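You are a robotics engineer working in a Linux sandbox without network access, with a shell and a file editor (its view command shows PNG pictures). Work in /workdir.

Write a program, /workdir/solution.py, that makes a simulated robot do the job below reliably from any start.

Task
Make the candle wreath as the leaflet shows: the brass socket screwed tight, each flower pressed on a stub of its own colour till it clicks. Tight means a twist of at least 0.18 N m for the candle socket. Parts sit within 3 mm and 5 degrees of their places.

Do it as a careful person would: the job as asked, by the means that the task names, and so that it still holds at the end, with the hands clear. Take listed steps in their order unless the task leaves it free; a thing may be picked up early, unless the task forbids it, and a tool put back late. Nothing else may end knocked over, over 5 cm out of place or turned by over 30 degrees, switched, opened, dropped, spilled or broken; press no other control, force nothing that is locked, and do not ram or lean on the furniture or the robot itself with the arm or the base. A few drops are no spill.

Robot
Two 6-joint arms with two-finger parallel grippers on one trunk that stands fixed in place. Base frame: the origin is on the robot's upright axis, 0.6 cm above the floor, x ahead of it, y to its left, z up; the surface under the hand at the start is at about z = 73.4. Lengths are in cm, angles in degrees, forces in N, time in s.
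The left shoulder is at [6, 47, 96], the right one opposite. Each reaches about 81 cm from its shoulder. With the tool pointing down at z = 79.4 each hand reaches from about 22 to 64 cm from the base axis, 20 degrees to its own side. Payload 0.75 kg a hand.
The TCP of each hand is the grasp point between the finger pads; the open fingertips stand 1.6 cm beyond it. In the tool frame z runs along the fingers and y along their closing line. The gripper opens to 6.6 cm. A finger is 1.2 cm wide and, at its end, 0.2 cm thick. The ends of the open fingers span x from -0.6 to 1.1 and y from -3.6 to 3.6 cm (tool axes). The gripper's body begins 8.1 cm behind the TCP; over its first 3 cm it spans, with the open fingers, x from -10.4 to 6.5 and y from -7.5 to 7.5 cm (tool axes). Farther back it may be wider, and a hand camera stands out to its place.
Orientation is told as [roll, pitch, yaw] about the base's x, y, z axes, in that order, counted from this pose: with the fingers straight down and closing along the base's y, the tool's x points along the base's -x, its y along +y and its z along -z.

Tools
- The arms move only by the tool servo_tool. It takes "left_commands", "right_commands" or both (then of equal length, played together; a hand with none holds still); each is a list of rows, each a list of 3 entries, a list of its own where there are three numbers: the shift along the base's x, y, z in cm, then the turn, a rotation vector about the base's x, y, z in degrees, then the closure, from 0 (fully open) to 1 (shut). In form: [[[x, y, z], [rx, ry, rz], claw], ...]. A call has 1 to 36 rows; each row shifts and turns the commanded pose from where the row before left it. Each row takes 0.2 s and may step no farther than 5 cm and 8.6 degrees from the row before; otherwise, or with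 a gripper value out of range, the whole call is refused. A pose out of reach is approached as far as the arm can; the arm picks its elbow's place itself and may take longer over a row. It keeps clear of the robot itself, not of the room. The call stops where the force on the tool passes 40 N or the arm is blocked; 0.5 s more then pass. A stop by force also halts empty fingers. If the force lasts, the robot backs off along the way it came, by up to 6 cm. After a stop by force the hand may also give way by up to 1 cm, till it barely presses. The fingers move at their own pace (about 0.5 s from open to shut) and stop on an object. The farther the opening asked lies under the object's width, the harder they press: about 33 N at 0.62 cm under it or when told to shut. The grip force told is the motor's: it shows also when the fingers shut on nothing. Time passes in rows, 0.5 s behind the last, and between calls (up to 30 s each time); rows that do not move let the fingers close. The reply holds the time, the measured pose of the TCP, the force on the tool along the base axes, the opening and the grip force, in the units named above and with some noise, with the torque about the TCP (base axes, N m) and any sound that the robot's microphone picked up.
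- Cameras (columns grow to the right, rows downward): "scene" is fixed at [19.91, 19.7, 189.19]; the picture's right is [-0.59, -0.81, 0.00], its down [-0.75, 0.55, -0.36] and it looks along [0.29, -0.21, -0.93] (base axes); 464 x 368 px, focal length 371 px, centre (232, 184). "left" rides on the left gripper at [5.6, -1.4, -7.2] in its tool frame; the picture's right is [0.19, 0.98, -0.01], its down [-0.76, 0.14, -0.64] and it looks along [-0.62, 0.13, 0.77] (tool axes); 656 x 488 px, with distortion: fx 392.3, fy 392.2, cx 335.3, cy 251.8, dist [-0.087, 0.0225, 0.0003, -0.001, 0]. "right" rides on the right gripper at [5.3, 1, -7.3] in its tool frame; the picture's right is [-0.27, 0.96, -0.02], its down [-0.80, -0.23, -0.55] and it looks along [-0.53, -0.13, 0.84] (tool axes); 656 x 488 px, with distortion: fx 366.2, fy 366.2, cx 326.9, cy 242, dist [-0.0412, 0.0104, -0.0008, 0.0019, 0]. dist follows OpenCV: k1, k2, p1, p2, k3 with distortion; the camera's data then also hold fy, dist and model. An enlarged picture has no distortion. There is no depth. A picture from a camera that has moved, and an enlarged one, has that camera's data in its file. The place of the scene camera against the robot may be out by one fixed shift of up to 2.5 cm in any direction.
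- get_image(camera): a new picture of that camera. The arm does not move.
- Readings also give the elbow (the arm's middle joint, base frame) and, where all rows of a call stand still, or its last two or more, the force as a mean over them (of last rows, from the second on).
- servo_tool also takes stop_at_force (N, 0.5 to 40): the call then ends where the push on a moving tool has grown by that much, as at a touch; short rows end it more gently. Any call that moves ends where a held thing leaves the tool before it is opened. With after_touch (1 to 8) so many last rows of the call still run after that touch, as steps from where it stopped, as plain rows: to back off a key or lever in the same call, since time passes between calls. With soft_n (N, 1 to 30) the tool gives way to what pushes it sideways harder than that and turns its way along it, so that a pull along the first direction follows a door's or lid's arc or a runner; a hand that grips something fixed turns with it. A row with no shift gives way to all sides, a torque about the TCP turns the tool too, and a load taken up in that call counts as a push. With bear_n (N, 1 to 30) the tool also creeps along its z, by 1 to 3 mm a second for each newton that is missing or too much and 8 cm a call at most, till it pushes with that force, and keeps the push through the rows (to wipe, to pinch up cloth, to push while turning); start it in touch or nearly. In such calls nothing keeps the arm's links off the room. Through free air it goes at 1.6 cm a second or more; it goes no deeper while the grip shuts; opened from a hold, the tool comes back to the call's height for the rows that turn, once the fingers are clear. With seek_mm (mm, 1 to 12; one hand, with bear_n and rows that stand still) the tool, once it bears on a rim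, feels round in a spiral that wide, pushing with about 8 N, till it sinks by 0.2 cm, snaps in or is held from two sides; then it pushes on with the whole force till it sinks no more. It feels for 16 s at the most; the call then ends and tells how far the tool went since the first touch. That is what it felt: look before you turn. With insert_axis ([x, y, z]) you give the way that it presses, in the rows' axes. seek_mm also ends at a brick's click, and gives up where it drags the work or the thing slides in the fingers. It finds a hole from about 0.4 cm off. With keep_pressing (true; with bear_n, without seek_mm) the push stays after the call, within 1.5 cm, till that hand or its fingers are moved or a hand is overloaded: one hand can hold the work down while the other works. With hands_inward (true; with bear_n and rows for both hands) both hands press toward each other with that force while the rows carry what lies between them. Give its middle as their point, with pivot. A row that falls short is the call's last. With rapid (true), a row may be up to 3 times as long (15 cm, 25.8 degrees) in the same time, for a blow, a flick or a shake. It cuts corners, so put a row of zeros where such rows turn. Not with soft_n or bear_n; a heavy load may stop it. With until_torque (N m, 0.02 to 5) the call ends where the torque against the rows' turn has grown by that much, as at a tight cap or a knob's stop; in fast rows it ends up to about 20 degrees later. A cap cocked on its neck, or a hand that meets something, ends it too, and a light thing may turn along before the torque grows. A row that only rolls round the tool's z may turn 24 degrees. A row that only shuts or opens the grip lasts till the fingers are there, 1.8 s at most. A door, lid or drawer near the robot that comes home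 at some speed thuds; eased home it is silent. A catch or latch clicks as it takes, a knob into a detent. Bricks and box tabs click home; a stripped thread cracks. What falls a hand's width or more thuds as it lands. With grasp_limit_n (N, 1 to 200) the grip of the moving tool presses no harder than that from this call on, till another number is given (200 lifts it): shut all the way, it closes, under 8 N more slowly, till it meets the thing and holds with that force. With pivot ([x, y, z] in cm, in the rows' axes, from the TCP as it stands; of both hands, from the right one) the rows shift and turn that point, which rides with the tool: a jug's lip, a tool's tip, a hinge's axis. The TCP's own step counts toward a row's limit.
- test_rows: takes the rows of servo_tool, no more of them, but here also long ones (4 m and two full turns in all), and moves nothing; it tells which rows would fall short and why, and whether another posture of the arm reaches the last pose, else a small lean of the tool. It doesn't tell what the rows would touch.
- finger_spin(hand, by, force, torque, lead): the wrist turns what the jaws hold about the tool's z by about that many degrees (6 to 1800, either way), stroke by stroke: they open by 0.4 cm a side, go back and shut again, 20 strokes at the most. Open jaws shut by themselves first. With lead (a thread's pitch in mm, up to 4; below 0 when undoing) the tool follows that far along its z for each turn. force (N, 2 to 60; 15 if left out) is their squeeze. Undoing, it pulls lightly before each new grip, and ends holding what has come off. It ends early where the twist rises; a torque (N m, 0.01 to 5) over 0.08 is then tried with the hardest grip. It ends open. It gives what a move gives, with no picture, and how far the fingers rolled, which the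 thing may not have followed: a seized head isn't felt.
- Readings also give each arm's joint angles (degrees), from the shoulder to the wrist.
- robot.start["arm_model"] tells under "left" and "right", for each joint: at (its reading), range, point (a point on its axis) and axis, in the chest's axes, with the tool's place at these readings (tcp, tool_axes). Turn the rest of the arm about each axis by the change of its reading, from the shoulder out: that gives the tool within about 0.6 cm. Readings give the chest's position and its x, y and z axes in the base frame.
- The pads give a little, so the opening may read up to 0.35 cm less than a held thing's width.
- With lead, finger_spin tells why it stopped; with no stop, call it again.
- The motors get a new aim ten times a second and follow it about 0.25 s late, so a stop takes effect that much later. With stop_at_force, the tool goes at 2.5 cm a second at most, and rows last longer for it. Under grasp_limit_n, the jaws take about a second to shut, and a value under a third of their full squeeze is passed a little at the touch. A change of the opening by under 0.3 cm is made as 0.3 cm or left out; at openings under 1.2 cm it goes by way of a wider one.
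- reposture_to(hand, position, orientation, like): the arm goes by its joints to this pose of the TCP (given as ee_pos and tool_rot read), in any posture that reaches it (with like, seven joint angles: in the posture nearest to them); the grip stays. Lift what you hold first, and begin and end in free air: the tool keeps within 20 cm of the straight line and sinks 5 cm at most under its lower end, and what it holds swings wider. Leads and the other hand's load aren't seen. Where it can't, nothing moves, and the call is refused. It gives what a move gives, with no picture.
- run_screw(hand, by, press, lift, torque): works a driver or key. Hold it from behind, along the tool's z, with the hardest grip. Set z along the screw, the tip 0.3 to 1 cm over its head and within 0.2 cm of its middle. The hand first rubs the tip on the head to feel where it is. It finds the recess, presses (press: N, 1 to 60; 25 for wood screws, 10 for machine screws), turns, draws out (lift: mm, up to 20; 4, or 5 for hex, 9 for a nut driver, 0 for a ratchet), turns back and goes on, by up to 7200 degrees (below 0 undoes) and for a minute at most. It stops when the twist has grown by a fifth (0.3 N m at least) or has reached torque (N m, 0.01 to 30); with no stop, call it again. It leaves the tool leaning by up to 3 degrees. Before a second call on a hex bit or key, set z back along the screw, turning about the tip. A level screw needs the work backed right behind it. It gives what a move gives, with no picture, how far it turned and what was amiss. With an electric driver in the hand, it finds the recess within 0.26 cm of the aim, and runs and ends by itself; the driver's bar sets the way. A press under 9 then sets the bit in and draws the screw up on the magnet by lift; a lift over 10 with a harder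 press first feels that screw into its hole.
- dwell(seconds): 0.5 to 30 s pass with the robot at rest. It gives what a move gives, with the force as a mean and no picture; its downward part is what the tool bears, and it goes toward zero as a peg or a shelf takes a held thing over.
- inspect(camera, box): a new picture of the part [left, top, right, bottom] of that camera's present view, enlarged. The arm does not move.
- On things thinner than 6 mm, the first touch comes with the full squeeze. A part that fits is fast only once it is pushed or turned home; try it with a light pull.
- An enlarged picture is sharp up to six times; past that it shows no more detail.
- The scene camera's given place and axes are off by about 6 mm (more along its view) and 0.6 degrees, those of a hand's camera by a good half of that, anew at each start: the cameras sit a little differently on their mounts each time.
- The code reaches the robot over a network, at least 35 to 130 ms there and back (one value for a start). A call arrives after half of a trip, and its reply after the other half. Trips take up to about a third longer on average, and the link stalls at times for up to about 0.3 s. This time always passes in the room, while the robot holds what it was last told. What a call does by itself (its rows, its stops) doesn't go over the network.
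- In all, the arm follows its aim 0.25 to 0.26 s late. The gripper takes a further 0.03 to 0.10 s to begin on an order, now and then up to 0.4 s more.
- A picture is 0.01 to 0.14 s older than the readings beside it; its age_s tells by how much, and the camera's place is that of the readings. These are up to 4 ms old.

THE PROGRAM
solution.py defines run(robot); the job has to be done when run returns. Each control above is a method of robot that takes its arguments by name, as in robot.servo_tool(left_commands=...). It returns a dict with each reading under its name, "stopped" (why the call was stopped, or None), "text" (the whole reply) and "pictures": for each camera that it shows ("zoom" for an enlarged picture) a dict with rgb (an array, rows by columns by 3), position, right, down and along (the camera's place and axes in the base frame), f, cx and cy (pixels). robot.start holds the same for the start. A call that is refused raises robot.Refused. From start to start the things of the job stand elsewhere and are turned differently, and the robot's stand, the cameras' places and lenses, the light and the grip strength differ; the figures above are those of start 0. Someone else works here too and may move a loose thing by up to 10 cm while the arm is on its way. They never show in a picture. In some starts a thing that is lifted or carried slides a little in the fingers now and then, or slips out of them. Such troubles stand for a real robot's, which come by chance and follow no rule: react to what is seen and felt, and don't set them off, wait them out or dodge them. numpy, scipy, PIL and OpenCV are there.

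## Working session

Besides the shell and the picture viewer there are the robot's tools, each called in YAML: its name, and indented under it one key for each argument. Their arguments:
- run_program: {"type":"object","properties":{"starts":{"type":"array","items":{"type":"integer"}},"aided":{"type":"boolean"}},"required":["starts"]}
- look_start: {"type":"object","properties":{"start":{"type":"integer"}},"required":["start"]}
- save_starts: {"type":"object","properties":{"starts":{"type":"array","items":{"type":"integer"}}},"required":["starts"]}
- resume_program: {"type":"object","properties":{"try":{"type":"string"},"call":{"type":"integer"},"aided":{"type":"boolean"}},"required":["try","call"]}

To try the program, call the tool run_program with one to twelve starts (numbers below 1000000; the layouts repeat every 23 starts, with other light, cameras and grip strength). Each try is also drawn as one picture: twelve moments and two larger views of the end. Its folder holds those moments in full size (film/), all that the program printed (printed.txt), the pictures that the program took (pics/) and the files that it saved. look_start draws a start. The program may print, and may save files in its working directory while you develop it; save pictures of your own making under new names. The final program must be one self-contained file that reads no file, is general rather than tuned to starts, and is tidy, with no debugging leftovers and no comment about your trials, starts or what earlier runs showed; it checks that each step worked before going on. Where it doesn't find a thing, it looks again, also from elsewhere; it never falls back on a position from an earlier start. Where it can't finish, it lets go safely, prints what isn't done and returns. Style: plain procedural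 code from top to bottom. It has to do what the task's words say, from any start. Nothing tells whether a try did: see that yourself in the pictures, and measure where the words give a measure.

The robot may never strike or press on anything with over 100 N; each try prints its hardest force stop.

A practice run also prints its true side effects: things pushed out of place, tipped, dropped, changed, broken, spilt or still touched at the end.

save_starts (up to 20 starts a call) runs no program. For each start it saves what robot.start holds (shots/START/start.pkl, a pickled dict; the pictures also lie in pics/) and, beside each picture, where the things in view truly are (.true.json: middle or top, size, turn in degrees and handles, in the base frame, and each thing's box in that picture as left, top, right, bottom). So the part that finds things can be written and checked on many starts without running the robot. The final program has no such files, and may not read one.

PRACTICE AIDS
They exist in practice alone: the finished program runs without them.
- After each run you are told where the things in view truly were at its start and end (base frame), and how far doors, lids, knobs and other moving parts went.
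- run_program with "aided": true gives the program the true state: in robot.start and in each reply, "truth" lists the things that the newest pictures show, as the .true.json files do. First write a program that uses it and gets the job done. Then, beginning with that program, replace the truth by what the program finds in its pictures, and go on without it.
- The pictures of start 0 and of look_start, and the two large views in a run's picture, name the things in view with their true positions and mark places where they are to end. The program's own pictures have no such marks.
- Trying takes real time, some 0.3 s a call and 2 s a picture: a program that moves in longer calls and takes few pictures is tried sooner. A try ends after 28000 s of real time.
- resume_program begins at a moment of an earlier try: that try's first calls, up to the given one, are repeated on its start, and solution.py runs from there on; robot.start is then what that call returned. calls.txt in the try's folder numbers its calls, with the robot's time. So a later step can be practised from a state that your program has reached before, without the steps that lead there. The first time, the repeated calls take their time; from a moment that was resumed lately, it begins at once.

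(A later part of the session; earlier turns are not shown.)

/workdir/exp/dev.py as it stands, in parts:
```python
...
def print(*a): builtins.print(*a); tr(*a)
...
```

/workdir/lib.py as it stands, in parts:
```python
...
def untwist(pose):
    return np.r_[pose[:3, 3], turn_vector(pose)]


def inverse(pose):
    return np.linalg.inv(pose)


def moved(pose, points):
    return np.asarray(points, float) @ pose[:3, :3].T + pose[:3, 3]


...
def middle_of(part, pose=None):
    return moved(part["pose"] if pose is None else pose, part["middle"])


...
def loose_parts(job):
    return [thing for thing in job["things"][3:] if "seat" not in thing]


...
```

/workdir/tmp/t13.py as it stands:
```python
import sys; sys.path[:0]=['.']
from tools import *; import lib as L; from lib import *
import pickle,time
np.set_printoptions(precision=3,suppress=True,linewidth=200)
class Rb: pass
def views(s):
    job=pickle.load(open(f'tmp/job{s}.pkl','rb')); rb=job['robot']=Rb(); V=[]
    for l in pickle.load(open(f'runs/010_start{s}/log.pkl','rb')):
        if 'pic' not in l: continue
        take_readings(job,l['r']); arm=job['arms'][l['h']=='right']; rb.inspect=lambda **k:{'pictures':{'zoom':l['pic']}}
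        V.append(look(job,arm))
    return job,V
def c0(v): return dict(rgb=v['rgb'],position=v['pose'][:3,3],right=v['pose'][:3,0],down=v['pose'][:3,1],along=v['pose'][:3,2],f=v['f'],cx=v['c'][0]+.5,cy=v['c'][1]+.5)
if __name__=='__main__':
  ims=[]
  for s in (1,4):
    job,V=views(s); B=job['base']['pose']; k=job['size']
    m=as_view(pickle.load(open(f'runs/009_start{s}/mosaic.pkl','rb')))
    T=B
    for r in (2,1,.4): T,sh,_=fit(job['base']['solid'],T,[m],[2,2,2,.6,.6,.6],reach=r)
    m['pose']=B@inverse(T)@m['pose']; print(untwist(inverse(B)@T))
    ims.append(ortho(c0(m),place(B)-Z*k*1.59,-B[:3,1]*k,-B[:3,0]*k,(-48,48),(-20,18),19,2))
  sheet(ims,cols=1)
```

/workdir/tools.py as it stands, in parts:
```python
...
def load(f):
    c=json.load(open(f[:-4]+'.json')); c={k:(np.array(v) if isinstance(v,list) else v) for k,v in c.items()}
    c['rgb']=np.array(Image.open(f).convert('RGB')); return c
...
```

```bash
cd /workdir && cat src/80_fitting.py src/90_main.py; cat exp/dev.py exp/trace.py exp/full.py; cat ed.py tv.sh
```

```text
# ---------------------------------------------------------------- fitting parts on the base
# A step names a kind of part, its seat on the base, the height over that seat at which the two first meet
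# ("entry"), the height from which the part comes ("lift") and where the base stands for it ("berth").

TIGHT = 0.18


def misfit(job, part, seat):
    """How far a part is off its seat sideways and upward, and by what angle."""
    off = inverse(job["base"]["pose"] @ seat) @ part["pose"] @ part["likes"]
    off = off[np.trace(off, axis1=1, axis2=2).argmax()]
    angle = angle_between(off[:3, 2], Z) if len(part["likes"]) > 2 else length(turn_vector(off))
    return length(off[:2, 3]), off[2, 3], angle


def entered(job, part, step):
    aside, height, angle = misfit(job, part, step["seat"])
    return aside < 0.3 and height < step["entry"] - 0.3 and angle < 10


def watch_step(job, step, height=0.0):
    """Both hands' views of a step's seat and of its part at a height over it."""
    model = job["kit"][step["kind"]]
    middle = middle_of(model, job["base"]["pose"] @ step["seat"])
    return watch(job, middle + Z * (height / 2 - 1), max(8, model["radius"] + 1 + height / 2))


def enter(job, arm, step, seat):
    """Bring the load into its seat; draw back and aim anew where it catches."""
    part, entry = arm["load"], step["entry"]
    for attempt in range(8):
        if attempt or step["lift"] > entry + 3:
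            move(job, arm, tool_for(arm, job["base"]["pose"] @ seat, entry + 1.3))
            measure_load(job, arm, watch_step(job, step, entry))
        pose = job["base"]["pose"] @ seat
        if gap(job, arm_hulls(arm, reach(arm, tool_for(arm, pose)), arm["width"]), obstacles(job, None, [part])) < -0.3:
            raise Trouble("the %s sits too deep in the fingers" % part["kind"])
        for height in (1.3, 0.8, 0.5, 0.3, 0.2, 0.15, 0.15)[attempt > 0:]:
            move(job, arm, tool_for(arm, pose, entry + height))
            if height < 0.4 and length((place(part["pose"]) - place(pose))[:2]) < 0.07:
                break
        lower(job, arm, pose, entry + 0.15, entry - 0.45, 0.3)
        measure_load(job, arm, watch_step(job, step, entry))
        if entered(job, part, step):
            return
        move(job, arm, shift(Z * 1.8) @ arm["tool"], learn=0)
    move(job, arm, tool_for(arm, job["base"]["pose"] @ seat, step["lift"]))
    raise Trouble("the %s does not go in" % part["kind"])


def press_home(job, arm, step, seat):
    """Press the load down ever harder: a flower till it clicks, anything else till it is seen to be home."""
    part, pose = arm["load"], job["base"]["pose"] @ seat
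    lower(job, arm, pose, height_over(part, pose), 0, 0.4)
    for force in range(4, 30, 4):
        if "snap" in job["heard"] or height_over(part, pose) < -0.6:
            return
        push(job, arm, tool_for(arm, pose, height_over(part, pose)), moved(arm["tool"], PAD), force)
        if "flower" not in part["kind"]:
            measure_load(job, arm, watch_step(job, step))
            if misfit(job, part, step["seat"])[1] < 0.15:
                return


def turn_socket(job, arm, angle, **options):
    """Turn the socket clockwise while pressing it down, which keeps the base from turning along."""
    pose = arm["load"]["pose"]
    goal = turn(-Z * angle, place(pose)) @ turn_onto(pose[:3, 2], Z, place(pose)) @ arm["tool"]
    return push(job, arm, goal, place(pose), 11, **options)


def holds_tight(job, arm):
    """Turn on in small steps and tell whether the twist passes the tight mark by more than the wrist's friction."""
    twists, roll = [0.0], arm["q"][5]
    while len(twists) < 24 and np.sum(np.array(twists) > 2 * TIGHT) < 2:
        roll += 2 * (twists[-1] < 2 * TIGHT)
        turn_socket(job, arm, roll - arm["q"][5])
        twists.append(arm["twist"])
    return sorted(twists)[-2] > 1.5 * TIGHT


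def measure_seated(job, step, views):
    """Measure how a step's part sits on the base with the hands off it. Tells whether it is there."""
    part = step["part"]
    guess(job, part, views, place(part["pose"]), [0 * Z], np.outer(np.arange(-0.5, step["entry"], 0.1), Z))
    there = refit(job, part, views, [0.3] * 3 + [3] * 3).max() > SHOWN
    aside, height, angle = misfit(job, part, step["seat"])
    if there and aside < 0.7 and height < step["entry"] and angle < 15:
        part["seat"] = inverse(job["base"]["pose"]) @ part["pose"]
        return True
    return False


def screw_down(job, arm, step):
    """Turn the socket stroke by stroke till it is down on the ring and tight."""
    part, base = arm["load"], job["base"]
    for _ in range(14):
        free = turn_socket(job, arm, 0)
        while free and arm["q"][5] < 100:
            free = turn_socket(job, arm, min(90, 115 - arm["q"][5]), until_torque=0.15)
        tight = (not free or arm["twist"] > TIGHT) and holds_tight(job, arm)
        base["pose"] = shift((place(part["pose"]) - place(base["pose"])) * [1, 1, 0]) @ base["pose"]
        open_hand(job, arm, 4.6)
        if not measure_seated(job, step, watch(job, place(base["pose"]), BASE_RADIUS, True)):
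            raise Trouble("the socket is not seen on its stud")
        if tight and misfit(job, part, step["seat"])[1] < 0.15:
            step["tight"] = True
            return
        centre = place(base["pose"]) * [1, 1, 0] + Z * part["pose"][2, 3]
        q = reach(arm, shift(centre + Z * (2.3 * job["size"] + PAD[2])) @ FINGERS_DOWN)
        for roll in (arm["q"][5], -150, -150):
            glide(job, arm, [np.r_[q[:5], roll]], rest=1)
        work_jaws(job, arm, 0)
        arm["load"], arm["grip"] = part, inverse(arm["tool"]) @ shift(centre)
        part["pose"] = shift(centre)


def check(job, step):
    """Look whether a step's part sits right, and tell what is amiss. The socket may have shifted the ring."""
    part, views = step["part"], watch_step(job, step)
    if not measure_seated(job, step, views):
        return "is not on its seat"
    aside, height, angle = misfit(job, part, step["seat"])
    if "flower" in step["kind"]:
        if "snap" not in job["heard"]:
            return "has not clicked"
    elif np.hypot(aside, height) > 0.28 or angle > 4.5:
        return "sits askew"
    if step["kind"] == "socket":
        if "tight" not in step:
            return "is not tight"
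        ring = fitted_ring(job)
        refit(job, ring, views, [0.1, 0.1, 0.02, 0, 0, 0], reach=0.3)
        ring["seat"] = shift(moved(inverse(job["base"]["pose"]), place(ring["pose"])) * [1, 1, 0])
    part["finished"] = True
    return None


def fitted_ring(job):
    return next(part for part in fitted_parts(job) if part["kind"] == "ring")


def second_look(job, step):
    """Check a step from two new sides. Tells whether it is done after all; a part that is off its seat is loose again."""
    part = step["part"]
    for arm in job["arms"]:
        take_post(job, arm, moved(part["pose"], part["solid"]["skin"][::10]), part)
    amiss = check(job, step)
    if amiss == "is not on its seat":
        del step["part"], part["seat"]
        raise Trouble("the %s has come off" % step["kind"])
    return amiss is None


def seat_costs(job, kind):
    """What each grip costs at the seat. The socket is screwed along the wrist's axis; a flower's stem should be in view."""
    grips = job["kit"][kind]["grips"]
    if kind == "socket":
        return np.where((length(grips[:, :2, 3]) < 0.05) & (grips[:, 2, 2] < -0.999), 0, np.inf)
    if "flower" in kind:
        return np.where(grips[:, 2, 0] < -0.35, 0, 8)
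    return 0.0


def fit_part(job, step):
    """Bring a step's part to its seat, or take it anew where it is, and make it fast."""
    kind, part = step["kind"], step.get("part")
    extra = seat_costs(job, kind)
    if kind == "chimney":
        step["seat"][:2, 3] = fitted_ring(job)["seat"][:2, 3]
    if part:
        carries = cheapest_chain(job, dict(part, lift=0), [], [(part["pose"], 0, 0)], extra, [part])[1]
        if not carries:
            raise Trouble("no hand gets at the %s" % kind)
        carry = dict(carries[0], goal=part["pose"])
        if not grasp(job, part, carry):
            raise Trouble("the %s has shifted" % kind)
    else:
        parts = [each for each in loose_parts(job) if each["kind"] == kind]
        if not parts:
            raise Trouble("no %s is in sight" % kind)
        carry = fetch(job, parts, [(job["base"]["pose"] @ step["seat"], step["lift"], 0)], extra)
        bring_over(job, carry["arm"], carry["goal"], step["lift"])
    arm, seat = carry["arm"], inverse(job["base"]["pose"]) @ carry["goal"]
    part, home = arm["load"], tool_for(arm, carry["goal"])
    hover = reach(arm, home @ shift(-Z * HOVER))
    arm["booked"] = [reach(arm, home), hover, raised(arm, hover)]
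    if kind == "socket":
        arm["booked"] = [np.r_[q[:5], roll] for q in arm["booked"] for roll in range(-180, 180, 30)]
    take_post(job, other(job, arm), moved(shift(Z * step["entry"]) @ carry["goal"], part["solid"]["skin"][::10]), part)
    arm["booked"] = []
    if "seat" not in part:
        job["heard"] = ""
        measure_load(job, arm, watch_step(job, step, step["lift"]))
        enter(job, arm, step, seat)
        step["part"] = part
        part.update(seat=seat, lift=step["lift"])
    if kind == "socket":
        screw_down(job, arm, step)
    else:
        press_home(job, arm, step, seat)
    if arm["load"]:
        open_hand(job, arm, carry["loose"])
    withdraw(job, arm)
    amiss = check(job, step)
    if amiss:
        raise Trouble("the %s %s" % (kind, amiss))


# ---------------------------------------------------------------- the job

ATTEMPTS = 8


def swept_by_base(job, thing, start, end):
    """How near the base's rim comes to a thing while it slides from one point to another."""
    points = (moved(thing["pose"], thing["solid"]["skin"][::3]) - start)[:, :2]
    way = (end - start)[:2]
    along = np.clip(points @ way / max(way @ way, 1e-9), 0, 1)
    return length(points - along[:, None] * way).min() - BASE_RADIUS * job["size"]


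def choose_berth(job, inset):
    """A place for the base that a hand reaches from straight above, at least inset from the board's front edge."""
    home, board = job["base"]["pose"], job["board"]["pose"]

    def cost(end):
        far = min(length((end - place(arm["mount"]))[:2]) for arm in job["arms"])
        overhang = STUB_CIRCLE * job["size"] - BOARD_HALF[0] * job["size"] - moved(inverse(board), end)[0]
        in_the_way = sum(swept_by_base(job, part, place(home), end) < 1 for part in loose_parts(job))
        return max(far - 55, 0) + 12 * max(far - 58, 0) + 4 * in_the_way + 5 * (overhang > 0) + length(end - place(home)) / 20

    ends = place(home) + grid(np.arange(0, (inset - BOARD_HALF[0]) * job["size"], -0.4), np.arange(-14, 14, 0.4)) @ board[:3, :3].T
    ends = [end for end in ends if swept_by_base(job, job["board"], place(home), end) > 0.6]
    return shift(min(ends, key=cost) - place(home)) @ home


def slide_base(job, berth):
    """Take the base by its slot, leaning away from the wreath, and slide it over the board once its way is clear."""
    base = job["base"]
    for _ in range(10):
        put_base(job, base["pose"])
        off = untwist(inverse(berth) @ base["pose"]) / (2 if base.get("berth") is berth else 1)
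        if (length(off[:2]) < 0.9 and abs(off[5]) < 8) or any(part["kind"] == "bow" for part in fitted_parts(job)):
            base["berth"] = berth
            return
        in_the_way = [part for part in loose_parts(job) if swept_by_base(job, part, place(base["pose"]), place(berth)) < 0.8]
        solid, things = assembly(job, job["kit"])
        upright = 20 * np.maximum(0.3 - base["grips"][:, 0, 2], 0) * (len(things) > 3)
        carries = cheapest_chain(job, dict(base, solid=solid), [], [(berth, 0, 0)], upright, things)[1]
        if in_the_way:
            set_aside(job, in_the_way[0])
        elif not carries:
            make_room(job, base, [(berth, 0, 0)], 0.0, 0)
        elif grasp(job, base, carries[0]):
            arm = carries[0]["arm"]
            for _ in range(2):
                move(job, arm, tool_for(arm, berth), 0.4)
            put_base(job, standing([*base["pose"][:2, 3], berth[2, 3]], heading(base["pose"][:3, 0])))
            open_hand(job, arm, carries[0]["loose"])
            withdraw(job, arm)
            watch(job, moved(base["pose"], -X * STUB_CIRCLE), 9)
    raise Trouble("the base does not slide to its place")


def leaflet_steps(job):
    """The steps in the leaflet's order. Each stub's colour is read from the scene picture."""
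    size, home = job["size"], job["base"]["pose"]
    job["berth"], steady = choose_berth(job, 3), choose_berth(job, STUB_CIRCLE)
    way = place(steady) - place(home)
    last = shift(unit(way) * min(length(way), 2.2)) @ home
    stubs = [toward(angle) * STUB_CIRCLE for angle in sorted(STUB_ANGLES, key=lambda angle: abs(wrapped(angle)))]
    shafts = moved(home, (np.array(stubs)[:, None] + np.outer(np.arange(1, 3.3, 0.2), Z)) * size)
    pinkness = (likeness(job["mosaic"], shafts, "pink") - likeness(job["mosaic"], shafts, "yellow")).mean(1)
    rows = [("ring", np.eye(4), STUD_TOP, 3.2, job["berth"]),
            ("socket", shift(Z * RING_FLOOR), STUD_TOP - RING_FLOOR, 3.0, job["berth"])]
    rows += [("arc", standing(toward(angle) * STUB_CIRCLE + Z * 0.06, angle), STUB_SHOULDER, 4.8, steady)
             for angle in (45, -45, 135, -135)]
    for kind, pink in (("pink flower", True), ("yellow flower", False)):
        rows += [(kind, shift(stub + Z * STUB_SHOULDER), STUB_TOP - STUB_SHOULDER, 3.0, steady)
                 for stub, hue in zip(stubs, pinkness) if (hue > np.median(pinkness)) == pink]
    rows += [("bow", standing(-X * SLOT_OUT + Z * (SLOT_TOP - 1.09), 90), 1.09, 3.0, last),
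             ("candle", shift(Z * (RING_FLOOR + SOCKET_FLOOR)), 1.82, 3.6, last),
             ("chimney", shift(Z * RING_FLOOR), 1.09, 11.5, last)]
    return [{"kind": kind, "seat": shift(place(seat) * (size - 1)) @ seat, "entry": entry * size, "lift": lift, "berth": berth}
            for kind, seat, entry, lift, berth in rows]


def do_step(job, step):
    """Carry out a step. After any trouble, let go, look the whole table over and try again."""
    job["failed"] = []
    for attempt in range(ATTEMPTS):
        try:
            if attempt:
                clear_hands(job)
                survey(job, scene_mosaic(job))
            if "part" not in step or not second_look(job, step):
                slide_base(job, step["berth"])
                fit_part(job, step)
            return
        except (Trouble, job["robot"].Refused) as trouble:
            print("Trying again:", trouble)
            job["failed"] += job["trying"]
    raise Trouble("the %s could not be fitted" % step["kind"])


def prepare(job):
    """Calibrate, find everything and list the steps."""
    for _ in range(3):
        try:
            survey(job, begin(job))
            return leaflet_steps(job)
        except Trouble as trouble:
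            print("Looking again:", trouble)
    raise Trouble("the kit could not be made out")


def finish(job):
    for _ in range(3):
        try:
            return clear_hands(job)
        except (Trouble, job["robot"].Refused) as trouble:
            print("The hands are not clear yet:", trouble)


def run(robot):
    job, steps = new_job(robot), [{"kind": "whole wreath"}]
    try:
        steps = prepare(job)
        while steps:
            do_step(job, steps[0])
            steps.pop(0)
        print("The wreath is done.")
    except (Trouble, robot.Refused) as trouble:
        print("Stopped: %s. Not done: %s." % (trouble, ", ".join(step["kind"] for step in steps)))
    finish(job)
import pickle,time,os,traceback,builtins
np.set_printoptions(precision=2,suppress=True,linewidth=200)
LOG=[]; T0=time.time(); TRACE=open('trace.txt','w',buffering=1)
def tr(*a): builtins.print(*a,file=TRACE)
def print(*a): builtins.print(*a); tr(*a)
class Counted:
    def __init__(s,r,n=0): s.r=r; s.n=n; s.start=r.start; s.Refused=r.Refused
    def __getattr__(s,k):
        def f(**a):
            if time.time()-T0>LIMIT: raise KeyboardInterrupt
            s.n+=1; r=getattr(s.r,k)(**a)
            for l in r['text'].split('\n'):
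                if (k not in('inspect','get_image') or l.startswith('heard')) and not l.startswith(('t:','left_','right_','chest','left joints','right joints','truth','stops so far')): tr('      #%d'%s.n,l[:200])
            return r
        return f
def checkpoint(job,name):
    pickle.dump((dict(job,robot=None),job['robot'].n),open(name+'.pkl','wb')); tr('CHECKPOINT',name,job['robot'].n,'t',job['reply']['t'])
def restore(robot,path):
    job,n=pickle.load(open(path,'rb')); job['robot']=Counted(robot,n)
    if 'left_ee_pos' in robot.start: take_readings(job,robot.start)
    job['kit']=kit(job['size'])
    for p in job['things'][3:]: p.update(job['kit'][p['kind']],pose=p['pose'])
    return job
def note(label,view,*things):
    LOG.append((label,dict(view,rgb=cv2.imencode('.jpg',view['rgb'],[1,96])[1]),[(t['kind'],t['pose'].copy()) for t in things]))
def dump(job): pickle.dump((job['size'],LOG),open('log.pkl','wb'))
LIMIT=20000
def dev_run(robot,path=None,count=99,tries=3):
    job=restore(robot,path) if path else new_job(Counted(robot))
    try:
        if not path:
            job['steps']=prepare(job)
            tr('size %.3f found %d'%(job['size'],len(loose_parts(job))),'calls',job['robot'].n,'%.0fs cpu %.0f'%(time.time()-T0,time.process_time()))
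        steps=job['steps']; globals()['ATTEMPTS']=tries; out=[]; fails=0
        while steps and count:
            count-=1; checkpoint(job,'s%d'%(17-len(steps))); n=job['robot'].n; st=steps[0]; tr('STEP',st['kind'])
            try:
                do_step(job,st); tr('RESULT',st['kind'],np.array(misfit(job,st['part'],st['seat']))); out.append('%s%d'%(st['kind'][:2],job['robot'].n-n))
            except Trouble as e:
                print('FAILED',17-len(steps),e); fails+=1; finish(job); survey(job,scene_mosaic(job))
                if fails>1: break
            steps.pop(0)
        checkpoint(job,'s%d'%(17-len(steps))); finish(job); print(' '.join(out))
    except BaseException: print(traceback.format_exc()[-700:])
    finally: dump(job); import resource; print('%.0fs cpu %.0f mem %d'%(time.time()-T0,time.process_time(),resource.getrusage(0).ru_maxrss/1000))
def traced():
    G=globals(); _move,_refit,_push,_watch,_jaws=move,refit,push,watch,work_jaws
    def tmove(job,arm,goal,step=1.0,learn=0.7):
        z=arm['tool'][2,3]; r=_move(job,arm,goal,step,learn); tr('      move%s z%.2f'%(' ' if learn else '*',goal[2,3]),moved(arm['tool'],PAD)-moved(goal,PAD),turn_vector(arm['tool']@inverse(goal)).round(1),arm['force'].round(1)); return r
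    def trefit(job,part,views,spread,frame=None,reach=0.5,**k):
        P=part['pose']; sh=_refit(job,part,views,spread,frame,reach,**k); fr=shift(place(P)) if frame is None else frame
        tr('    fit[%d]'%len(LOG),part['kind'],untwist(inverse(fr)@part['pose']@inverse(P)@fr),sh,'at',moved(inverse(job['base']['pose']),place(part['pose'])),'tilt %.1f'%angle_between(part['pose'][:3,2],Z),'w',[a['width'] for a in job['arms'] if a['load']])
        for v in views:
            if id(v['rgb'])==SEEN.get('ids',{}).get(id(v['rgb']),(0,))[0]: LOG[SEEN['ids'][id(v['rgb'])][1]][2][0]=(part['kind'],part['pose'].copy())
            else:
                SEEN['ids']=dict(list(SEEN.get('ids',{}).items())[-3:]); SEEN['ids'][id(v['rgb'])]=(id(v['rgb']),len(LOG),v['rgb']); note('#%d'%job['robot'].n,v,part,job['base'])
        return sh
    def tpush(job,arm,goal,point,force,**o):
        r=_push(job,arm,goal,point,force,**o); tr('      push',force,'z%.2f'%arm['tool'][2,3],place(arm['tool'])-place(goal),turn_vector(arm['tool']@inverse(goal)).round(1),arm['force'].round(1),'q5 %.0f tw %.2f'%(arm['q'][5],arm['twist'])); return r
    def twatch(job,*a,**k):
        B=job['base']['pose']; SCORES.clear()
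        try: V=_watch(job,*a,**k)
        except Trouble: tr('    base #%d lost'%job['robot'].n,np.array(SCORES)); raise
        tr('    base #%d'%job['robot'].n,np.array(SCORES),untwist(inverse(B)@job['base']['pose'])[[0,1,5]],[moved(v['pose']@inverse(x['tool']@x['eye']),a[0])-a[0] for v,x in zip(V,[x for x in job['arms'] if at_work(x)])]); return V
    _picture,_shown=picture,shown
    def tpicture(job,arm,box):
        v=_picture(job,arm,box)
        if 'kit' in job and arm: pickle.dump((job['robot'].n,arm['hand'],dict(v,rgb=cv2.imencode('.jpg',v['rgb'],[1,97])[1]),[(t['kind'],t['pose'],{k:t[k] for k in('seat','finished') if k in t}) for t in job['things']],[dict({k:a[k] for k in('q','width','tool','grip','claw')},load=[i for i,t in enumerate(job['things']) if t is a['load']]) for a in job['arms']]),VIEWS); VIEWS.flush()
        return v
    def tshown(view,solid,pose):
        s=_shown(view,solid,pose); SCORES.append(s); return s
    G.update(picture=tpicture,shown=tshown)
    def named(name):
        f=G[name]
        def g(job,*a,**k):
            tr('  #%d %s'%(job['robot'].n,name),*[x.get('hand') or x.get('kind') or '%s wide %.1f'%(x['arm']['hand'],x['wide']) for x in a if isinstance(x,dict) and 'rgb' not in x]); r=f(job,*a,**k)
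            if name in('grasp','bring_over','take_post'): arm=a[1]['arm'] if name=='grasp' else a[0]; tr('    q',arm['q'].round(0),'lean %.0f w %.2f'%(angle_between(arm['tool'][:3,2],-Z),arm['width']),r)
            return r
        G[name]=g
    for name in 'grasp put_down bring_over take_post enter press_home screw_down check draw_nearer survey unload set_aside open_hand second_look'.split(): named(name)
    def tjaws(job,arm,width,force=200):
        tw=arm['twist']; _jaws(job,arm,width,force); tr('      jaws',arm['width'],'tw before',tw)
    G.update(work_jaws=tjaws,move=tmove,refit=trefit,push=tpush,watch=twatch)
SEEN={}; SCORES=[]; VIEWS=open('views.pkl','wb')
traced()
LIMIT=7000
def run(robot): dev_run(robot,tries=3)
def sub(f,a,b):
    import glob
    f=glob.glob('/workdir/src/%s*'%f)[0] if f[0].isdigit() else f
    s=open(f).read(); assert s.count(a)==1,(f,a,s.count(a)); open(f,'w').write(s.replace(a,b))
def redef(f,name,new):
    import glob,re
    f=glob.glob('/workdir/src/%s*'%f)[0] if f[0].isdigit() else f
    s=open(f).read(); m=re.search(r'^def %s\(.*?\n(?=\n\n|\Z)'%name,s,re.S|re.M); assert m,(f,name)
    open(f,'w').write(s[:m.start()]+new.strip('\n')+'\n'+s[m.end():] if new else s[:m.start()]+s[m.end()+2:])
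#!/bin/bash
# tv.sh RUN STEP [all]: trace of one step
awk -v a="CHECKPOINT s$2 " -v b="CHECKPOINT s$(($2+1)) " 'index($0,b)==1{f=0} index($0,a)==1{f=1} f' /workdir/runs/$1/trace.txt | grep -v "stops so far" | if [ -z "$3" ]; then grep -v "^      move"; else cat; fi | tr -s ' ' | sed 's/\[ /[/g; s/ \]/]/g; s/\([[ -]\)0\.\([0-9]\)/\1.\2/g; s/array(//g; s/[),]//g; s/ w \[\]//'
```

```bash
cd /workdir && cat sock.py; ls runs | tail -14; python3 sock.py 026 | cut -c1-900 | head -60; df -h . | tail -1
```

```text
import sys,re,glob
for run in sys.argv[1:]:
  for f in sorted(glob.glob(f'runs/{run}*/trace.txt')):
    print('==',f.split('/')[1]); on=False; o=[]; z0=None
    for l in open(f):
        if 'screw_down' in l: on=True
        if not on: continue
        if 'RESULT socket' in l: break
        m=re.search(r'push \d+ z([\d.]+) .* ([-\d.]+) *\] q5 (\S+) tw (\S+)',l)
        if m:
            z=float(m[1]); z0=z0 or z; o.append('%s:%d'%(m[3],round(float(m[4])*100))+('(%.1f)'%(z-z0) if z-z0<-.3 and len(o)%3==0 else ''))
        elif 'stopped' in l: o.append('STOP')
        elif 'jaws' in l: o.append('w'+l.split()[1])
        elif 'base #' in l:
            m=re.search(r'\] \[([^\]]*)\] \[array',l); y=float(m[1].split()[2]) if m else 999
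            if 'STOP' in o or abs(y)>3 or len(o)>7: print(' ',' '.join(o),'yaw %.0f'%y)
            o=[]; z0=None
        elif 'Trying' in l: print('  ',l.strip())
024_start10
024_start4
025_start1
025_start10
025_start6
025_start7
026_start0
026_start11
026_start2
026_start24
026_start3
026_start5
026_start8
026_start9
== 026_start0
   Trying again: the socket has slipped out of the fingers
  w2.85 -150:-2 -60:6 29:5 STOP w1.5 yaw -0
   Trying again: the socket has shifted
  w2.96 -150:-4 -61:-1 STOP -34:-41 -35:-6 -35:24 -33:29 -31:34 -29:25 -27:25 -24:12 -22:10 -20:16 -19:26 -17:32(-0.5) -15:24 -13:20 -11:22(-0.9) -7:-3 -7:15 -6:33(-1.4) -4:42 -4:41 w3.19 yaw -0
  STOP yaw 3
== 026_start11
  w2.8 -150:-1 -61:0 29:0 115:4 w4.62 yaw -16
  w2.86 -150:5 -61:2 29:0 STOP 48:-24 48:8 49:24 51:20 53:17(-0.4) 55:15 57:32 59:26(-0.6) 61:13 63:25 66:6(-1.1) 66:17 69:21 70:32(-1.1) 72:36 73:25 74:30(-1.2) 76:35 78:29 79:37(-1.2) 80:34 81:44 w3.33 yaw -0
   yaw -10
== 026_start2
  w3.08 -150:-2 -61:4 STOP -47:-27 -47:2 -47:28 -44:27 -43:25 -41:30 -39:27 -37:35 -36:43 -36:42 w4.65 yaw -0
== 026_start24
  w2.98 -150:4 STOP -109:-43 -109:-11 -109:7 -109:34 -107:36 -107:37 -107:40 w4.58 yaw 45
== 026_start3
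  -6:0 84:5 114:10 w4.61 yaw 90
  w3.1 -150:-3 -61:4 29:8 115:-1 w4.61 yaw 135
  w3.17 -150:3 -60:9 29:2 115:5 w4.56 yaw 107
  w3.1 -150:5 -60:7 STOP -41:-28 -42:4 -41:18 -39:27 -37:20 -34:15(-1.0) -32:16 -32:34 -30:44(-1.5) -30:35 -29:50 w3.36 yaw -0
  STOP yaw 999
   Trying again: the base is not where it was
== 026_start5
  w2.88 -150:3 STOP -110:-32 -110:-2 -110:31 -110:50 -110:51 w4.56 yaw -0
== 026_start8
  w3.06 -150:3 -61:10 28:8 STOP 78:-5 80:5 82:5 83:6 86:6 87:13 90:2 91:5 93:6 96:9 98:7 100:7 101:9 103:8 106:6 108:4 109:10 112:4 114:7 115:8 118:8 119:6 122:5 123:3 w4.65 yaw -90
  w3.15 -150:7 -60:7 STOP -8:-21 -8:13 -7:29(-0.4) -5:30 -3:28 -1:28(-0.7) 1:19 4:14 6:12(-1.0) 8:7 11:-2 13:-15(-1.3) 14:1 16:13 17:21(-1.5) 19:29 20:53 20:45(-1.6) w3.75 yaw 137
  STOP yaw 2
   Trying again: the socket sits askew
  w4.41 STOP STOP yaw 0
== 026_start9
  w3.06 -150:0 -61:5 STOP -19:-29 -19:5 -18:28 -17:36 -17:33 -15:41 -15:39 w4.6 yaw -0
/dev/vda        252G  8.5G   73G  11% /
```

```bash
cd /workdir && ./tv.sh 026_start3 1 | cut -c1-200 | sed -n '/screw_down/,$p' | head -120
```

```text
 #187 screw_down left socket
 push 11 z80.72 [-.07 .07 -.38] [.1 .2 .1] [-3.3 2.4 9.6] q5 -6 tw .00
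 push 11 z80.67 [.04 -.01 -.06] [-.1 .6 .8] [-5.6 3.8 11.2] q5 84 tw .05
 push 11 z80.66 [.04 -.01 -.01] [.2 .6 .5] [-6.1 4.3 10.7] q5 114 tw .10
 #190 open_hand left
 jaws 4.61 tw before .08
 base #194 [.7 .7 .59 .64 .71 .7 .7 .7 .71 .63 .71 .7 .71 .69 .71 .65 .72 .71 .72 .71] [-.04 .01 89.89] [[-.01 .01 -.09] [.01 0.  -.04]]
 fit[32] socket [-.04 -.03 .37 -.32 .14 .88] [.67 .67] at [-.03 .03 .58] tilt .3
 jaws 3.1 tw before -.03
 push 11 z80.99 [.04 .01 -.03] [-.2 -.2 .1] [1.7 -1.3 15.2] q5 -150 tw -.03
 push 11 z80.97 [.05 .07 -.02] [-.1 .3 .5] [-3.3 2.7 12.8] q5 -61 tw .04
 push 11 z80.94 [.06 -.06 -.03] [.3 .3 .2] [1.5 -2.1 12.8] q5 29 tw .08
 push 11 z80.91 [-.05 -.07 -.03] [.2 -.1 0.] [3.6 -4.1 14.7] q5 115 tw -.01
 #202 open_hand left
 jaws 4.61 tw before .03
 base #206 [.69 .71 .68 .7 .7 .63 .7 .71 .69 .69 .7 .66 .67 .7 .57 .64 .69 .72 .69 .72] [.06 .07 134.97] [[-.01 .02 -.06] [0.  0.  -.03]]
 fit[34] socket [-.06 -.02 -.09 -.16 .59 -3.48] [.65 .67] at [.02 .01 .49] tilt .3
 jaws 3.12 tw before .01
 push 11 z80.92 [.02 .01 -.04] [-.1 -.3 .1] [.7 -.9 13.2] q5 -150 tw .01
 push 11 z80.88 [0. -.01 -.04] [0. .3 .2] [5.5 -4.6 14.6] q5 -60 tw .03
 push 11 z80.85 [.01 -.02 -.03] [.3 .3 .1] [4.4 -3.9 13.4] q5 29 tw .02
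 push 11 z80.80 [-.03 -.01 -.05] [.2 -.1 .3] [5.2 -5. 14.7] q5 115 tw .03
 #214 open_hand left
 jaws 4.63 tw before .04
 base #218 [.67 .72 .66 .71 .67 .66 .65 .71 .54 .64 .66 .71 .67 .71 .66 .64 .66 .72 .66 .72] [.01 -.02 -.03] [[-.02 .02 -.07] [.01 0.  -.03]]
 fit[36] socket [0. 0. -.09 .07 -.14 -1.68] [.65 .66] at [.02 .01 .4] tilt .1
 jaws 3.17 tw before .0
 push 11 z80.42 [.01 .01 -.02] [-.1 -.1 -0.] [3.6 -2.6 13.8] q5 -150 tw .03
 push 11 z80.35 [-.04 -.12 -.07] [-.2 .3 .3] [-2. 1.2 12.4] q5 -60 tw .09
 push 11 z80.29 [-.09 .04 -.06] [.9 .9 .4] [-7. 6.1 14.2] q5 29 tw .02
 push 11 z80.29 [-.03 .11 -.01] [1. .3 .3] [.5 -.3 5.1] q5 115 tw .05
 #226 open_hand left
 jaws 4.56 tw before -.01
 base #230 [.7 .7 .69 .66 .7 .74 .59 .66 .61 .72 .63 .72 .68 .71 .69 .64 .69 .75 .69 .75] [.15 .29 107.08] [[-.01 .04 -.08] [0.  -.01 -.03]]
 fit[38] socket [.01 0. -.08 -.58 -.43 -2.37] [.65 .72] at [.03 .02 .32] tilt .8
 jaws 3.1 tw before -.02
 push 11 z80.73 [.02 .01 -.03] [-.2 -.2 -0.] [5.1 -3.8 14.2] q5 -150 tw -.08
 push 11 z80.68 [-.08 -.03 -.05] [-.1 .3 .1] [-1.8 .4 13.3] q5 -60 tw .03
 push 11 z80.67 [0. .12 -.01] [.6 .5 .3] [-3. 1.6 14.] q5 30 tw .05
 push 11 z80.65 [.16 -.02 -.03] [.3 -.4 .3] [3.7 -3.4 13.5] q5 114 tw .02
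 #238 open_hand left
 jaws 4.56 tw before -.01
 base #242 [.69 .74 .57 .66 .6 .72 .64 .72 .69 .71 .69 .64 .69 .7 .69 .67 .68 .74 .68 .74] [-.07 -.17 .02] [[-0.  .04 -.08] [-.01 -.01 -.02]]
 fit[40] socket [-.04 .01 -.09 .13 .55 -.33] [.7 .73] at [-.01 .01 .22] tilt .6
 jaws 3.1 tw before .0
 push 11 z80.33 [.02 .02 -.03] [-.1 -.1 -0.] [-.1 .4 14.5] q5 -150 tw .05
 push 11 z80.28 [.03 -.01 -.05] [-.1 .2 .4] [-2.2 2.2 12.] q5 -60 tw .07
 #249 stopped in row 4 (left hand: the torque grew by the amount asked; the commanded pose is now the measured one
 push 11 z80.23 [-.03 .01 -.05] [-.2 .3 70.5] [1.6 -1.5 1.2] q5 -41 tw -.28
 push 11 z80.18 [.04 .03 -.04] [-.1 -.1 2.8] [5. -3.4 17.4] q5 -42 tw .04
 push 11 z80.07 [-.06 .01 -.11] [-.1 0. 3.7] [-1.5 .8 16.4] q5 -41 tw .18
 push 11 z79.92 [-.01 -.01 -.15] [-0. -0. 4.2] [3.8 -3.6 15.2] q5 -39 tw .27
 push 11 z79.79 [-.04 0. -.13] [.1 .1 3.7] [2. -2.6 15.2] q5 -37 tw .20
 push 11 z79.35 [-.09 .01 -.44] [.1 .2 3.4] [1.6 -2. 15.1] q5 -34 tw .15
 push 11 z78.85 [-.17 .05 -.51] [.2 .2 3.] [6.5 -5.2 14.] q5 -32 tw .16
 push 11 z78.81 [0. -0. -.04] [.1 -0. 4.6] [.6 -1.1 17.3] q5 -32 tw .34
 push 11 z78.81 [-0. .01 0.] [.1 0. 5.3] [-4.7 3.6 17.5] q5 -30 tw .44
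 push 11 z78.81 [0. 0. 0.] [.1 0. 4.9] [-5.2 4.2 17.2] q5 -30 tw .35
 push 11 z78.81 [.01 -.01 -0.] [0. 0. 5.9] [1.5 -.9 17.3] q5 -29 tw .50
 #259 open_hand left
 jaws 3.36 tw before .38
 base #263 [.54 .75 .53 .67 .53 .74 .53 .75 .47 .74 .48 .66 .53 .75 .55 .68 .54 .75 .54 .75] [.26 .13 -.29] [[-.05 .09 -.11] [.03 .01 -.01]]
 fit[42] socket [.02 .03 -.09 .39 -.11 4.16] [.67 .49] at [-0. .04 .14] tilt .2
 #264 stopped in row 12 (left hand: the force on the tool passed its limit at 40 N (the readings are from after the stop; the commanded pose is now the measured one
 #264 check socket
 base #266 lost [.12 .13 .36 .18]
Trying again: the base is not where it was
 #267 open_hand left
 jaws 4.34 tw before -.06
 #285 survey
 #285 second_look socket
 #285 take_post left socket
 q [-44. 17. 109. 13. 25. 18.] lean 29 w 6.58 None
 #286 take_post right socket
 q [71. 37. 93. -78. 40. -5.] lean 54 w 6.60 None
 #287 check socket
 base #289 [.77 .75 .77 .75] [.01 -.01 -.02] [[-.03 .03 -.04] [.03 0.  0.]]
 fit[44] socket [-.03 -.02 .05 .48 .19 3.97] [.7 .73] at [-.02 .01 .18] tilt .3
 fit[46] ring [.01 -.04 0. 0. 0. -0.] [.86 .84] at [.02 -.01 .03] tilt .4
RESULT socket [.02 -.04 .33]
```

```bash
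cd /workdir && ./tv.sh 026_start24 14 all | cut -c1-170 | head -75
```

```text
CHECKPOINT s14 951 t 1324.3
STEP bow
 #951 grasp base left wide 5.1
 fit[196] base [-.04 .06 .09 -.1 .45 -.27] [.91] at [0. 0. -0.] tilt .5
 move z83.16 [.1 .05 -.17] [-.2 0. 0.] [-5.6 5.1 .8]
 fit[197] base [-.01 -.01 .03 .09 .28 .06] [.9 .81] at [-0. 0. 0.] tilt .7
 move z80.78 [.09 .05 .06] [.1 .1 -.2] [-5.6 4.6 1.3]
 move z79.90 [.06 -.08 .13] [-.3 -.3 .1] [-2.6 2.4 2.7]
 move z79.32 [-.07 .05 -.09] [.1 .1 .2] [-5.4 4.8 1.5]
 jaws 3.1 tw before .06
 q [-42. 36. 91. 12. 42. -44.] lean 14 w 3.10 True
 move z79.11 [.22 .63 .07] [.4 .6 1.6] [-14. 11.8 6.]
 move z79.11 [.4 .42 .04] [-.2 -0. 1.5] [-2.9 4. 9.1]
 #962 open_hand left
 jaws 5.12 tw before .47
 base #966 [.67 .67] [.02 .22 1.07] [[.05 .01 -.1]]
 #966 grasp base left wide 5.1
 fit[198] base [-.04 -.02 .08 -.18 .27 .12] [.92] at [0. 0. -0.] tilt .3
 move z82.98 [-.09 -.18 .12] [0. -.5 -.2] [-.5 .4 2.4]
 fit[199] base [-.05 -.03 .03 .44 .31 -.15] [.92 .75] at [0. 0. 0.] tilt .6
 move z80.70 [-.03 .19 -.05] [-.2 .1 .1] [-5.9 5.9 2.5]
 move z79.86 [.06 -.14 -.04] [.1 .2 .1] [-6.9 6.3 1.4]
 move z79.30 [.05 -0. .2] [-.2 -.2 -.1] [.7 -1. 1.7]
 jaws 3.1 tw before .09
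 q [-44. 45. 74. 20. 45. -54.] lean 22 w 3.10 True
 move z79.36 [.33 .39 .12] [-.5 -.1 2.] [6. -5.8 -2.5]
 move z79.36 [.32 .38 .1] [-.5 -.1 1.9] [-.1 .3 4.6]
 #976 open_hand left
 jaws 5.12 tw before .54
 base #980 [.7 .69] [.06 .16 .7] [[.04 0.  -.08]]
 #980 grasp base left wide 5.1
 fit[200] base [-.04 .02 .06 -.16 .33 .13] [.87] at [-0. -0. 0.] tilt .4
 move z82.96 [-.02 -.08 .03] [-0. -.2 -0.] [-6.6 5.4 1.]
 fit[201] base [-.05 -.04 .04 .3 .41 -.06] [.9 .8] at [-0. 0. 0.] tilt .8
 move z80.70 [-.12 -.06 -.06] [.1 -0. -.1] [-5.8 5. 1.7]
 move z79.86 [-.08 -.01 .05] [.2 -0. -.1] [-6.7 5.6 3.]
 move z79.30 [-.09 -.06 -.03] [.1 .1 -.3] [-5.8 4.5 2.]
 jaws 3.1 tw before .01
 q [-44. 46. 73. 19. 46. -53.] lean 21 w 3.10 True
 move z79.18 [.32 .29 .09] [-.6 .1 2.1] [4.2 -4.6 .3]
 move z79.18 [.33 .3 .1] [-.8 -0. 1.9] [5.6 -4.7 -.4]
 #990 open_hand left
 jaws 5.12 tw before .6
 base #994 [.69 .69] [.09 .19 .87] [[.05 -0.  -.08]]
 #994 grasp base left wide 5.1
 fit[202] base [-.06 -.01 .06 -.16 .3 .09] [.9] at [0. 0. 0.] tilt .3
 move z82.96 [.01 -.02 .14] [.1 -.2 -.6] [-6.3 6.5 .5]
 fit[203] base [-.02 -.03 .07 .11 .5 .02] [.89 .79] at [0. 0. 0.] tilt .8
 move z80.72 [-.05 .07 .01] [.1 -0. .1] [-5.7 5.1 1.2]
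 move z79.88 [-.23 -.01 -.06] [.4 .1 .1] [-6.3 4.7 1.5]
 move z79.32 [.07 .11 -.06] [-.1 .1 .1] [-6.6 6. 2.6]
 jaws 3.1 tw before .04
 q [-44. 46. 73. 19. 46. -53.] lean 22 w 3.10 True
 move z79.14 [.36 .35 .13] [-.6 0. 2.2] [7.4 -6.2 -2.1]
 move z79.14 [.36 .34 .13] [-.6 0. 2.1] [4. -2.3 -1.8]
 #1004 open_hand left
 jaws 5.12 tw before .55
 base #1008 [.71 .71] [.04 .09 .7] [[.03 -.01 -.06]]
 #1008 grasp base left wide 5.1
 fit[204] base [-.05 .03 .05 -.16 .29 .07] [.92] at [0. 0. -0.] tilt .3
 move z82.95 [-.08 -.15 .23] [-.2 -.2 -.7] [-2.7 3.2 1.8]
 fit[205] base [-.01 -.02 .07 .07 .51 .02] [.89 .8] at [0. 0. 0.] tilt .8
 move z80.71 [-.18 -.04 -.15] [.3 0. -.2] [-6.4 5.4 2.4]
 move z79.88 [.01 .09 -.02] [0. .4 .4] [-5.9 5.7 1.5]
 move z79.32 [.26 -.1 .28] [-.6 -.5 -.2] [-2.6 2.7 2.2]
 jaws 3.1 tw before -.01
 q [-44. 46. 73. 20. 46. -54.] lean 22 w 3.10 True
 move z79.38 [.33 .31 .14] [-.8 .1 2.2] [7.6 -4.8 -1.5]
 move z79.38 [.32 .31 .13] [-.7 -.1 2.] [8.4 -7.5 -2.2]
 #1018 open_hand left
 jaws 5.12 tw before .43
 base #1022 [.7 .7] [.07 .14 .68] [[.04 -.01 -.07]]
 #1022 grasp base left wide 5.1
 fit[206] base [-.04 0. .05 -.16 .28 .16] [.91] at [0. 0. 0.] tilt .3
 move z82.96 [.03 -.13 .01] [.2 -.2 -.4] [-6. 6.6 .9]
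```

```bash
cd /workdir && cat tmp/t37.py | head -30; cat > tmp/t40.py <<'E'
import sys,pickle; sys.path.insert(0,'.')
from lib import *
np.set_printoptions(precision=2,suppress=True,linewidth=200)
for s in (0,2,14,15,17):
    job,n=pickle.load(open(f'runs/026_start24/s{s}.pkl','rb'))
    B=inverse(job['board']['pose'])
    print(s,n,'base',untwist(B@job['base']['pose']),'berth',untwist(B@job['steps'][0]['berth']) if job['steps'] else None, 'size',job['size'])
    if s==14:
        for p in loose_parts(job): print(p['kind'],moved(B,middle_of(p)))
f=open('runs/026_start24/views.pkl','rb')
while True:
    try: n,hand,v,things,arms=pickle.load(f)
    except EOFError: break
    if 950<n<1075: print(n,hand,untwist(B@things[0][1]))
E
python3 tmp/t40.py; cat pic.py
```

```text
import sys; sys.path[:0]=['.','tmp']
from t13 import *
job,n=pickle.load(open('runs/026_start2/s5.pkl','rb')); job['failed']=[]
part=[p for p in loose_parts(job) if p['kind']=='arc'][0]; arm=job['arms'][0]
print(middle_of(part),angle_between(part['pose'][:3,2],Z),length((middle_of(part)-place(arm['mount']))[:2]))
g,T,c=options(arm,part,part['pose'],LIFT,0)
for i in np.argsort(c)[:8]: print(g[i],c[i].round(1),reach(arm,T[i]).round(0),angle_between(T[i][:3,2],-Z).round(0),part['poor'][g[i]],room_for(job,arm,T[i],part['widths'][g[i]],3,obstacles(job,None,[part]),cKDTree(moved(part['pose'],part['solid']['skin']))))
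print(free_spots(job,part,BETWEEN_HANDS))
for a in (-40,-32,-22.5,22.5,32,40):
    p=moved(part['pose'],((toward(a)-X)*STUB_CIRCLE+Z*1.1)*job['size']); w=unit((p-place(arm['mount']))*[1,1,0]); print(a,p,length((p-place(arm['mount']))[:2]),angle_between(part['pose'][:3,:3]@toward(a),w))
way=unit((middle_of(part)-place(arm['mount']))*[1,1,0])
for far in (60,63,66,69,72,74,76):
    print(far,[(lean,*reach(arm,shift(place(arm['mount'])*[1,1,0]+way*far+Z*77)@turn(Z*heading(way))@turn(-Y*lean)@FINGERS_DOWN@shift(-FINGERTIP-X*.4))[[1,2,4]].round(0).astype(int).tolist()) for lean in range(10,65,8)])
0 64 base [-0.01 -0.    1.51  0.    0.    0.03] berth [-11.61   6.     1.51   0.     0.     0.03] size 0.9822229606375611
2 244 base [-11.45   5.65   1.51   0.     0.    42.73] berth [-6.81  6.4   1.51  0.    0.    0.03] size 0.9822229606375611
14 951 base [-6.89  5.91  1.51 -0.    0.   -0.89] berth [-1.61  1.5   1.51  0.    0.    0.03] size 0.9822229606375611
candle [-17.35  -7.94   2.25]
chimney [-11.7  -42.05   5.13]
bow [-6.97 42.84  0.5 ]
15 1170 base [-1.32  2.2   1.51 -0.   -0.    3.32] berth [-1.61  1.5   1.51  0.    0.    0.03] size 0.9822229606375611
17 1329 base [-1.3   2.09  1.51  0.    0.    4.84] berth None size 0.9822229606375611
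951 right [-6.89  5.87  1.51 -0.    0.   -1.11]
954 left [-6.89  5.91  1.51 -0.    0.   -0.89]
956 left [-6.94  5.91  1.51 -0.14  0.44 -1.17]
966 left [-1.26  2.24  1.51  0.   -0.    1.52]
968 left [-1.25  2.46  1.51  0.   -0.    2.58]
970 left [-1.29  2.46  1.54 -0.2   0.25  2.7 ]
980 left [-1.34  2.27  1.51  0.   -0.    1.95]
982 left [-1.28  2.43  1.51  0.    0.    2.65]
984 left [-1.32  2.47  1.51 -0.19  0.32  2.78]
994 left [-1.32  2.19  1.51  0.   -0.    1.98]
996 left [-1.24  2.39  1.51  0.   -0.    2.85]
998 left [-1.3   2.39  1.52 -0.19  0.29  2.93]
1008 left [-1.3   2.28  1.51  0.   -0.    2.17]
1010 left [-1.27  2.36  1.51  0.    0.    2.87]
1012 left [-1.32  2.4   1.51 -0.18  0.28  2.94]
1022 left [-1.33  2.21  1.51  0.   -0.    2.03]
1024 left [-1.27  2.35  1.51  0.    0.    2.71]
1026 left [-1.31  2.38  1.52 -0.18  0.27  2.87]
1036 left [-1.3   2.27  1.51  0.   -0.    2.11]
1038 left [-1.27  2.36  1.51  0.   -0.    2.76]
1040 left [-1.3   2.39  1.53 -0.2   0.23  2.83]
1050 left [-1.3   2.17  1.51  0.   -0.    2.18]
1052 left [-1.26  2.33  1.51  0.   -0.    2.87]
1054 left [-1.29  2.34  1.53 -0.2   0.22  2.98]
1064 left [-1.35  1.9   1.51  0.   -0.    1.74]
1066 left [-1.27  2.22  1.51  0.    0.    3.1 ]
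1068 left [-1.27  2.22  1.51  0.    0.    3.1 ]
1074 left [-1.27  2.22  1.51  0.    0.    3.1 ]
# pic.py RUN cols call... : pictures by call number
import sys,glob,os
from tools import *
run=sys.argv[1]
calls=[int(l.split()[0]) for l in open(f'runs/{run}/calls.txt') if 'inspect' in l]
fs=sorted(glob.glob(f'runs/{run}/pics/*zoom.png'),key=lambda f:int(os.path.basename(f).split('_')[0]))
if len(calls)!=len(fs): print('calls',len(calls),'files',len(fs))
m=dict(zip(calls[::-1],fs[::-1])); want=[c for c in eval('np.r_[%s]'%','.join(sys.argv[3:])) if c in m]; ims=[]
for c in want:
    im=np.array(Image.open(m[c]).convert('RGB')); im=np.ascontiguousarray(im[::-1,::-1]) if im.shape[1]>600 else im; cv2.putText(im,str(c),(20,40),0,1.2,(255,255,255),2); ims.append(im)
cols=int(sys.argv[2]); sheet(ims,cols=cols,w=min(656,1560//cols),label=False)
```

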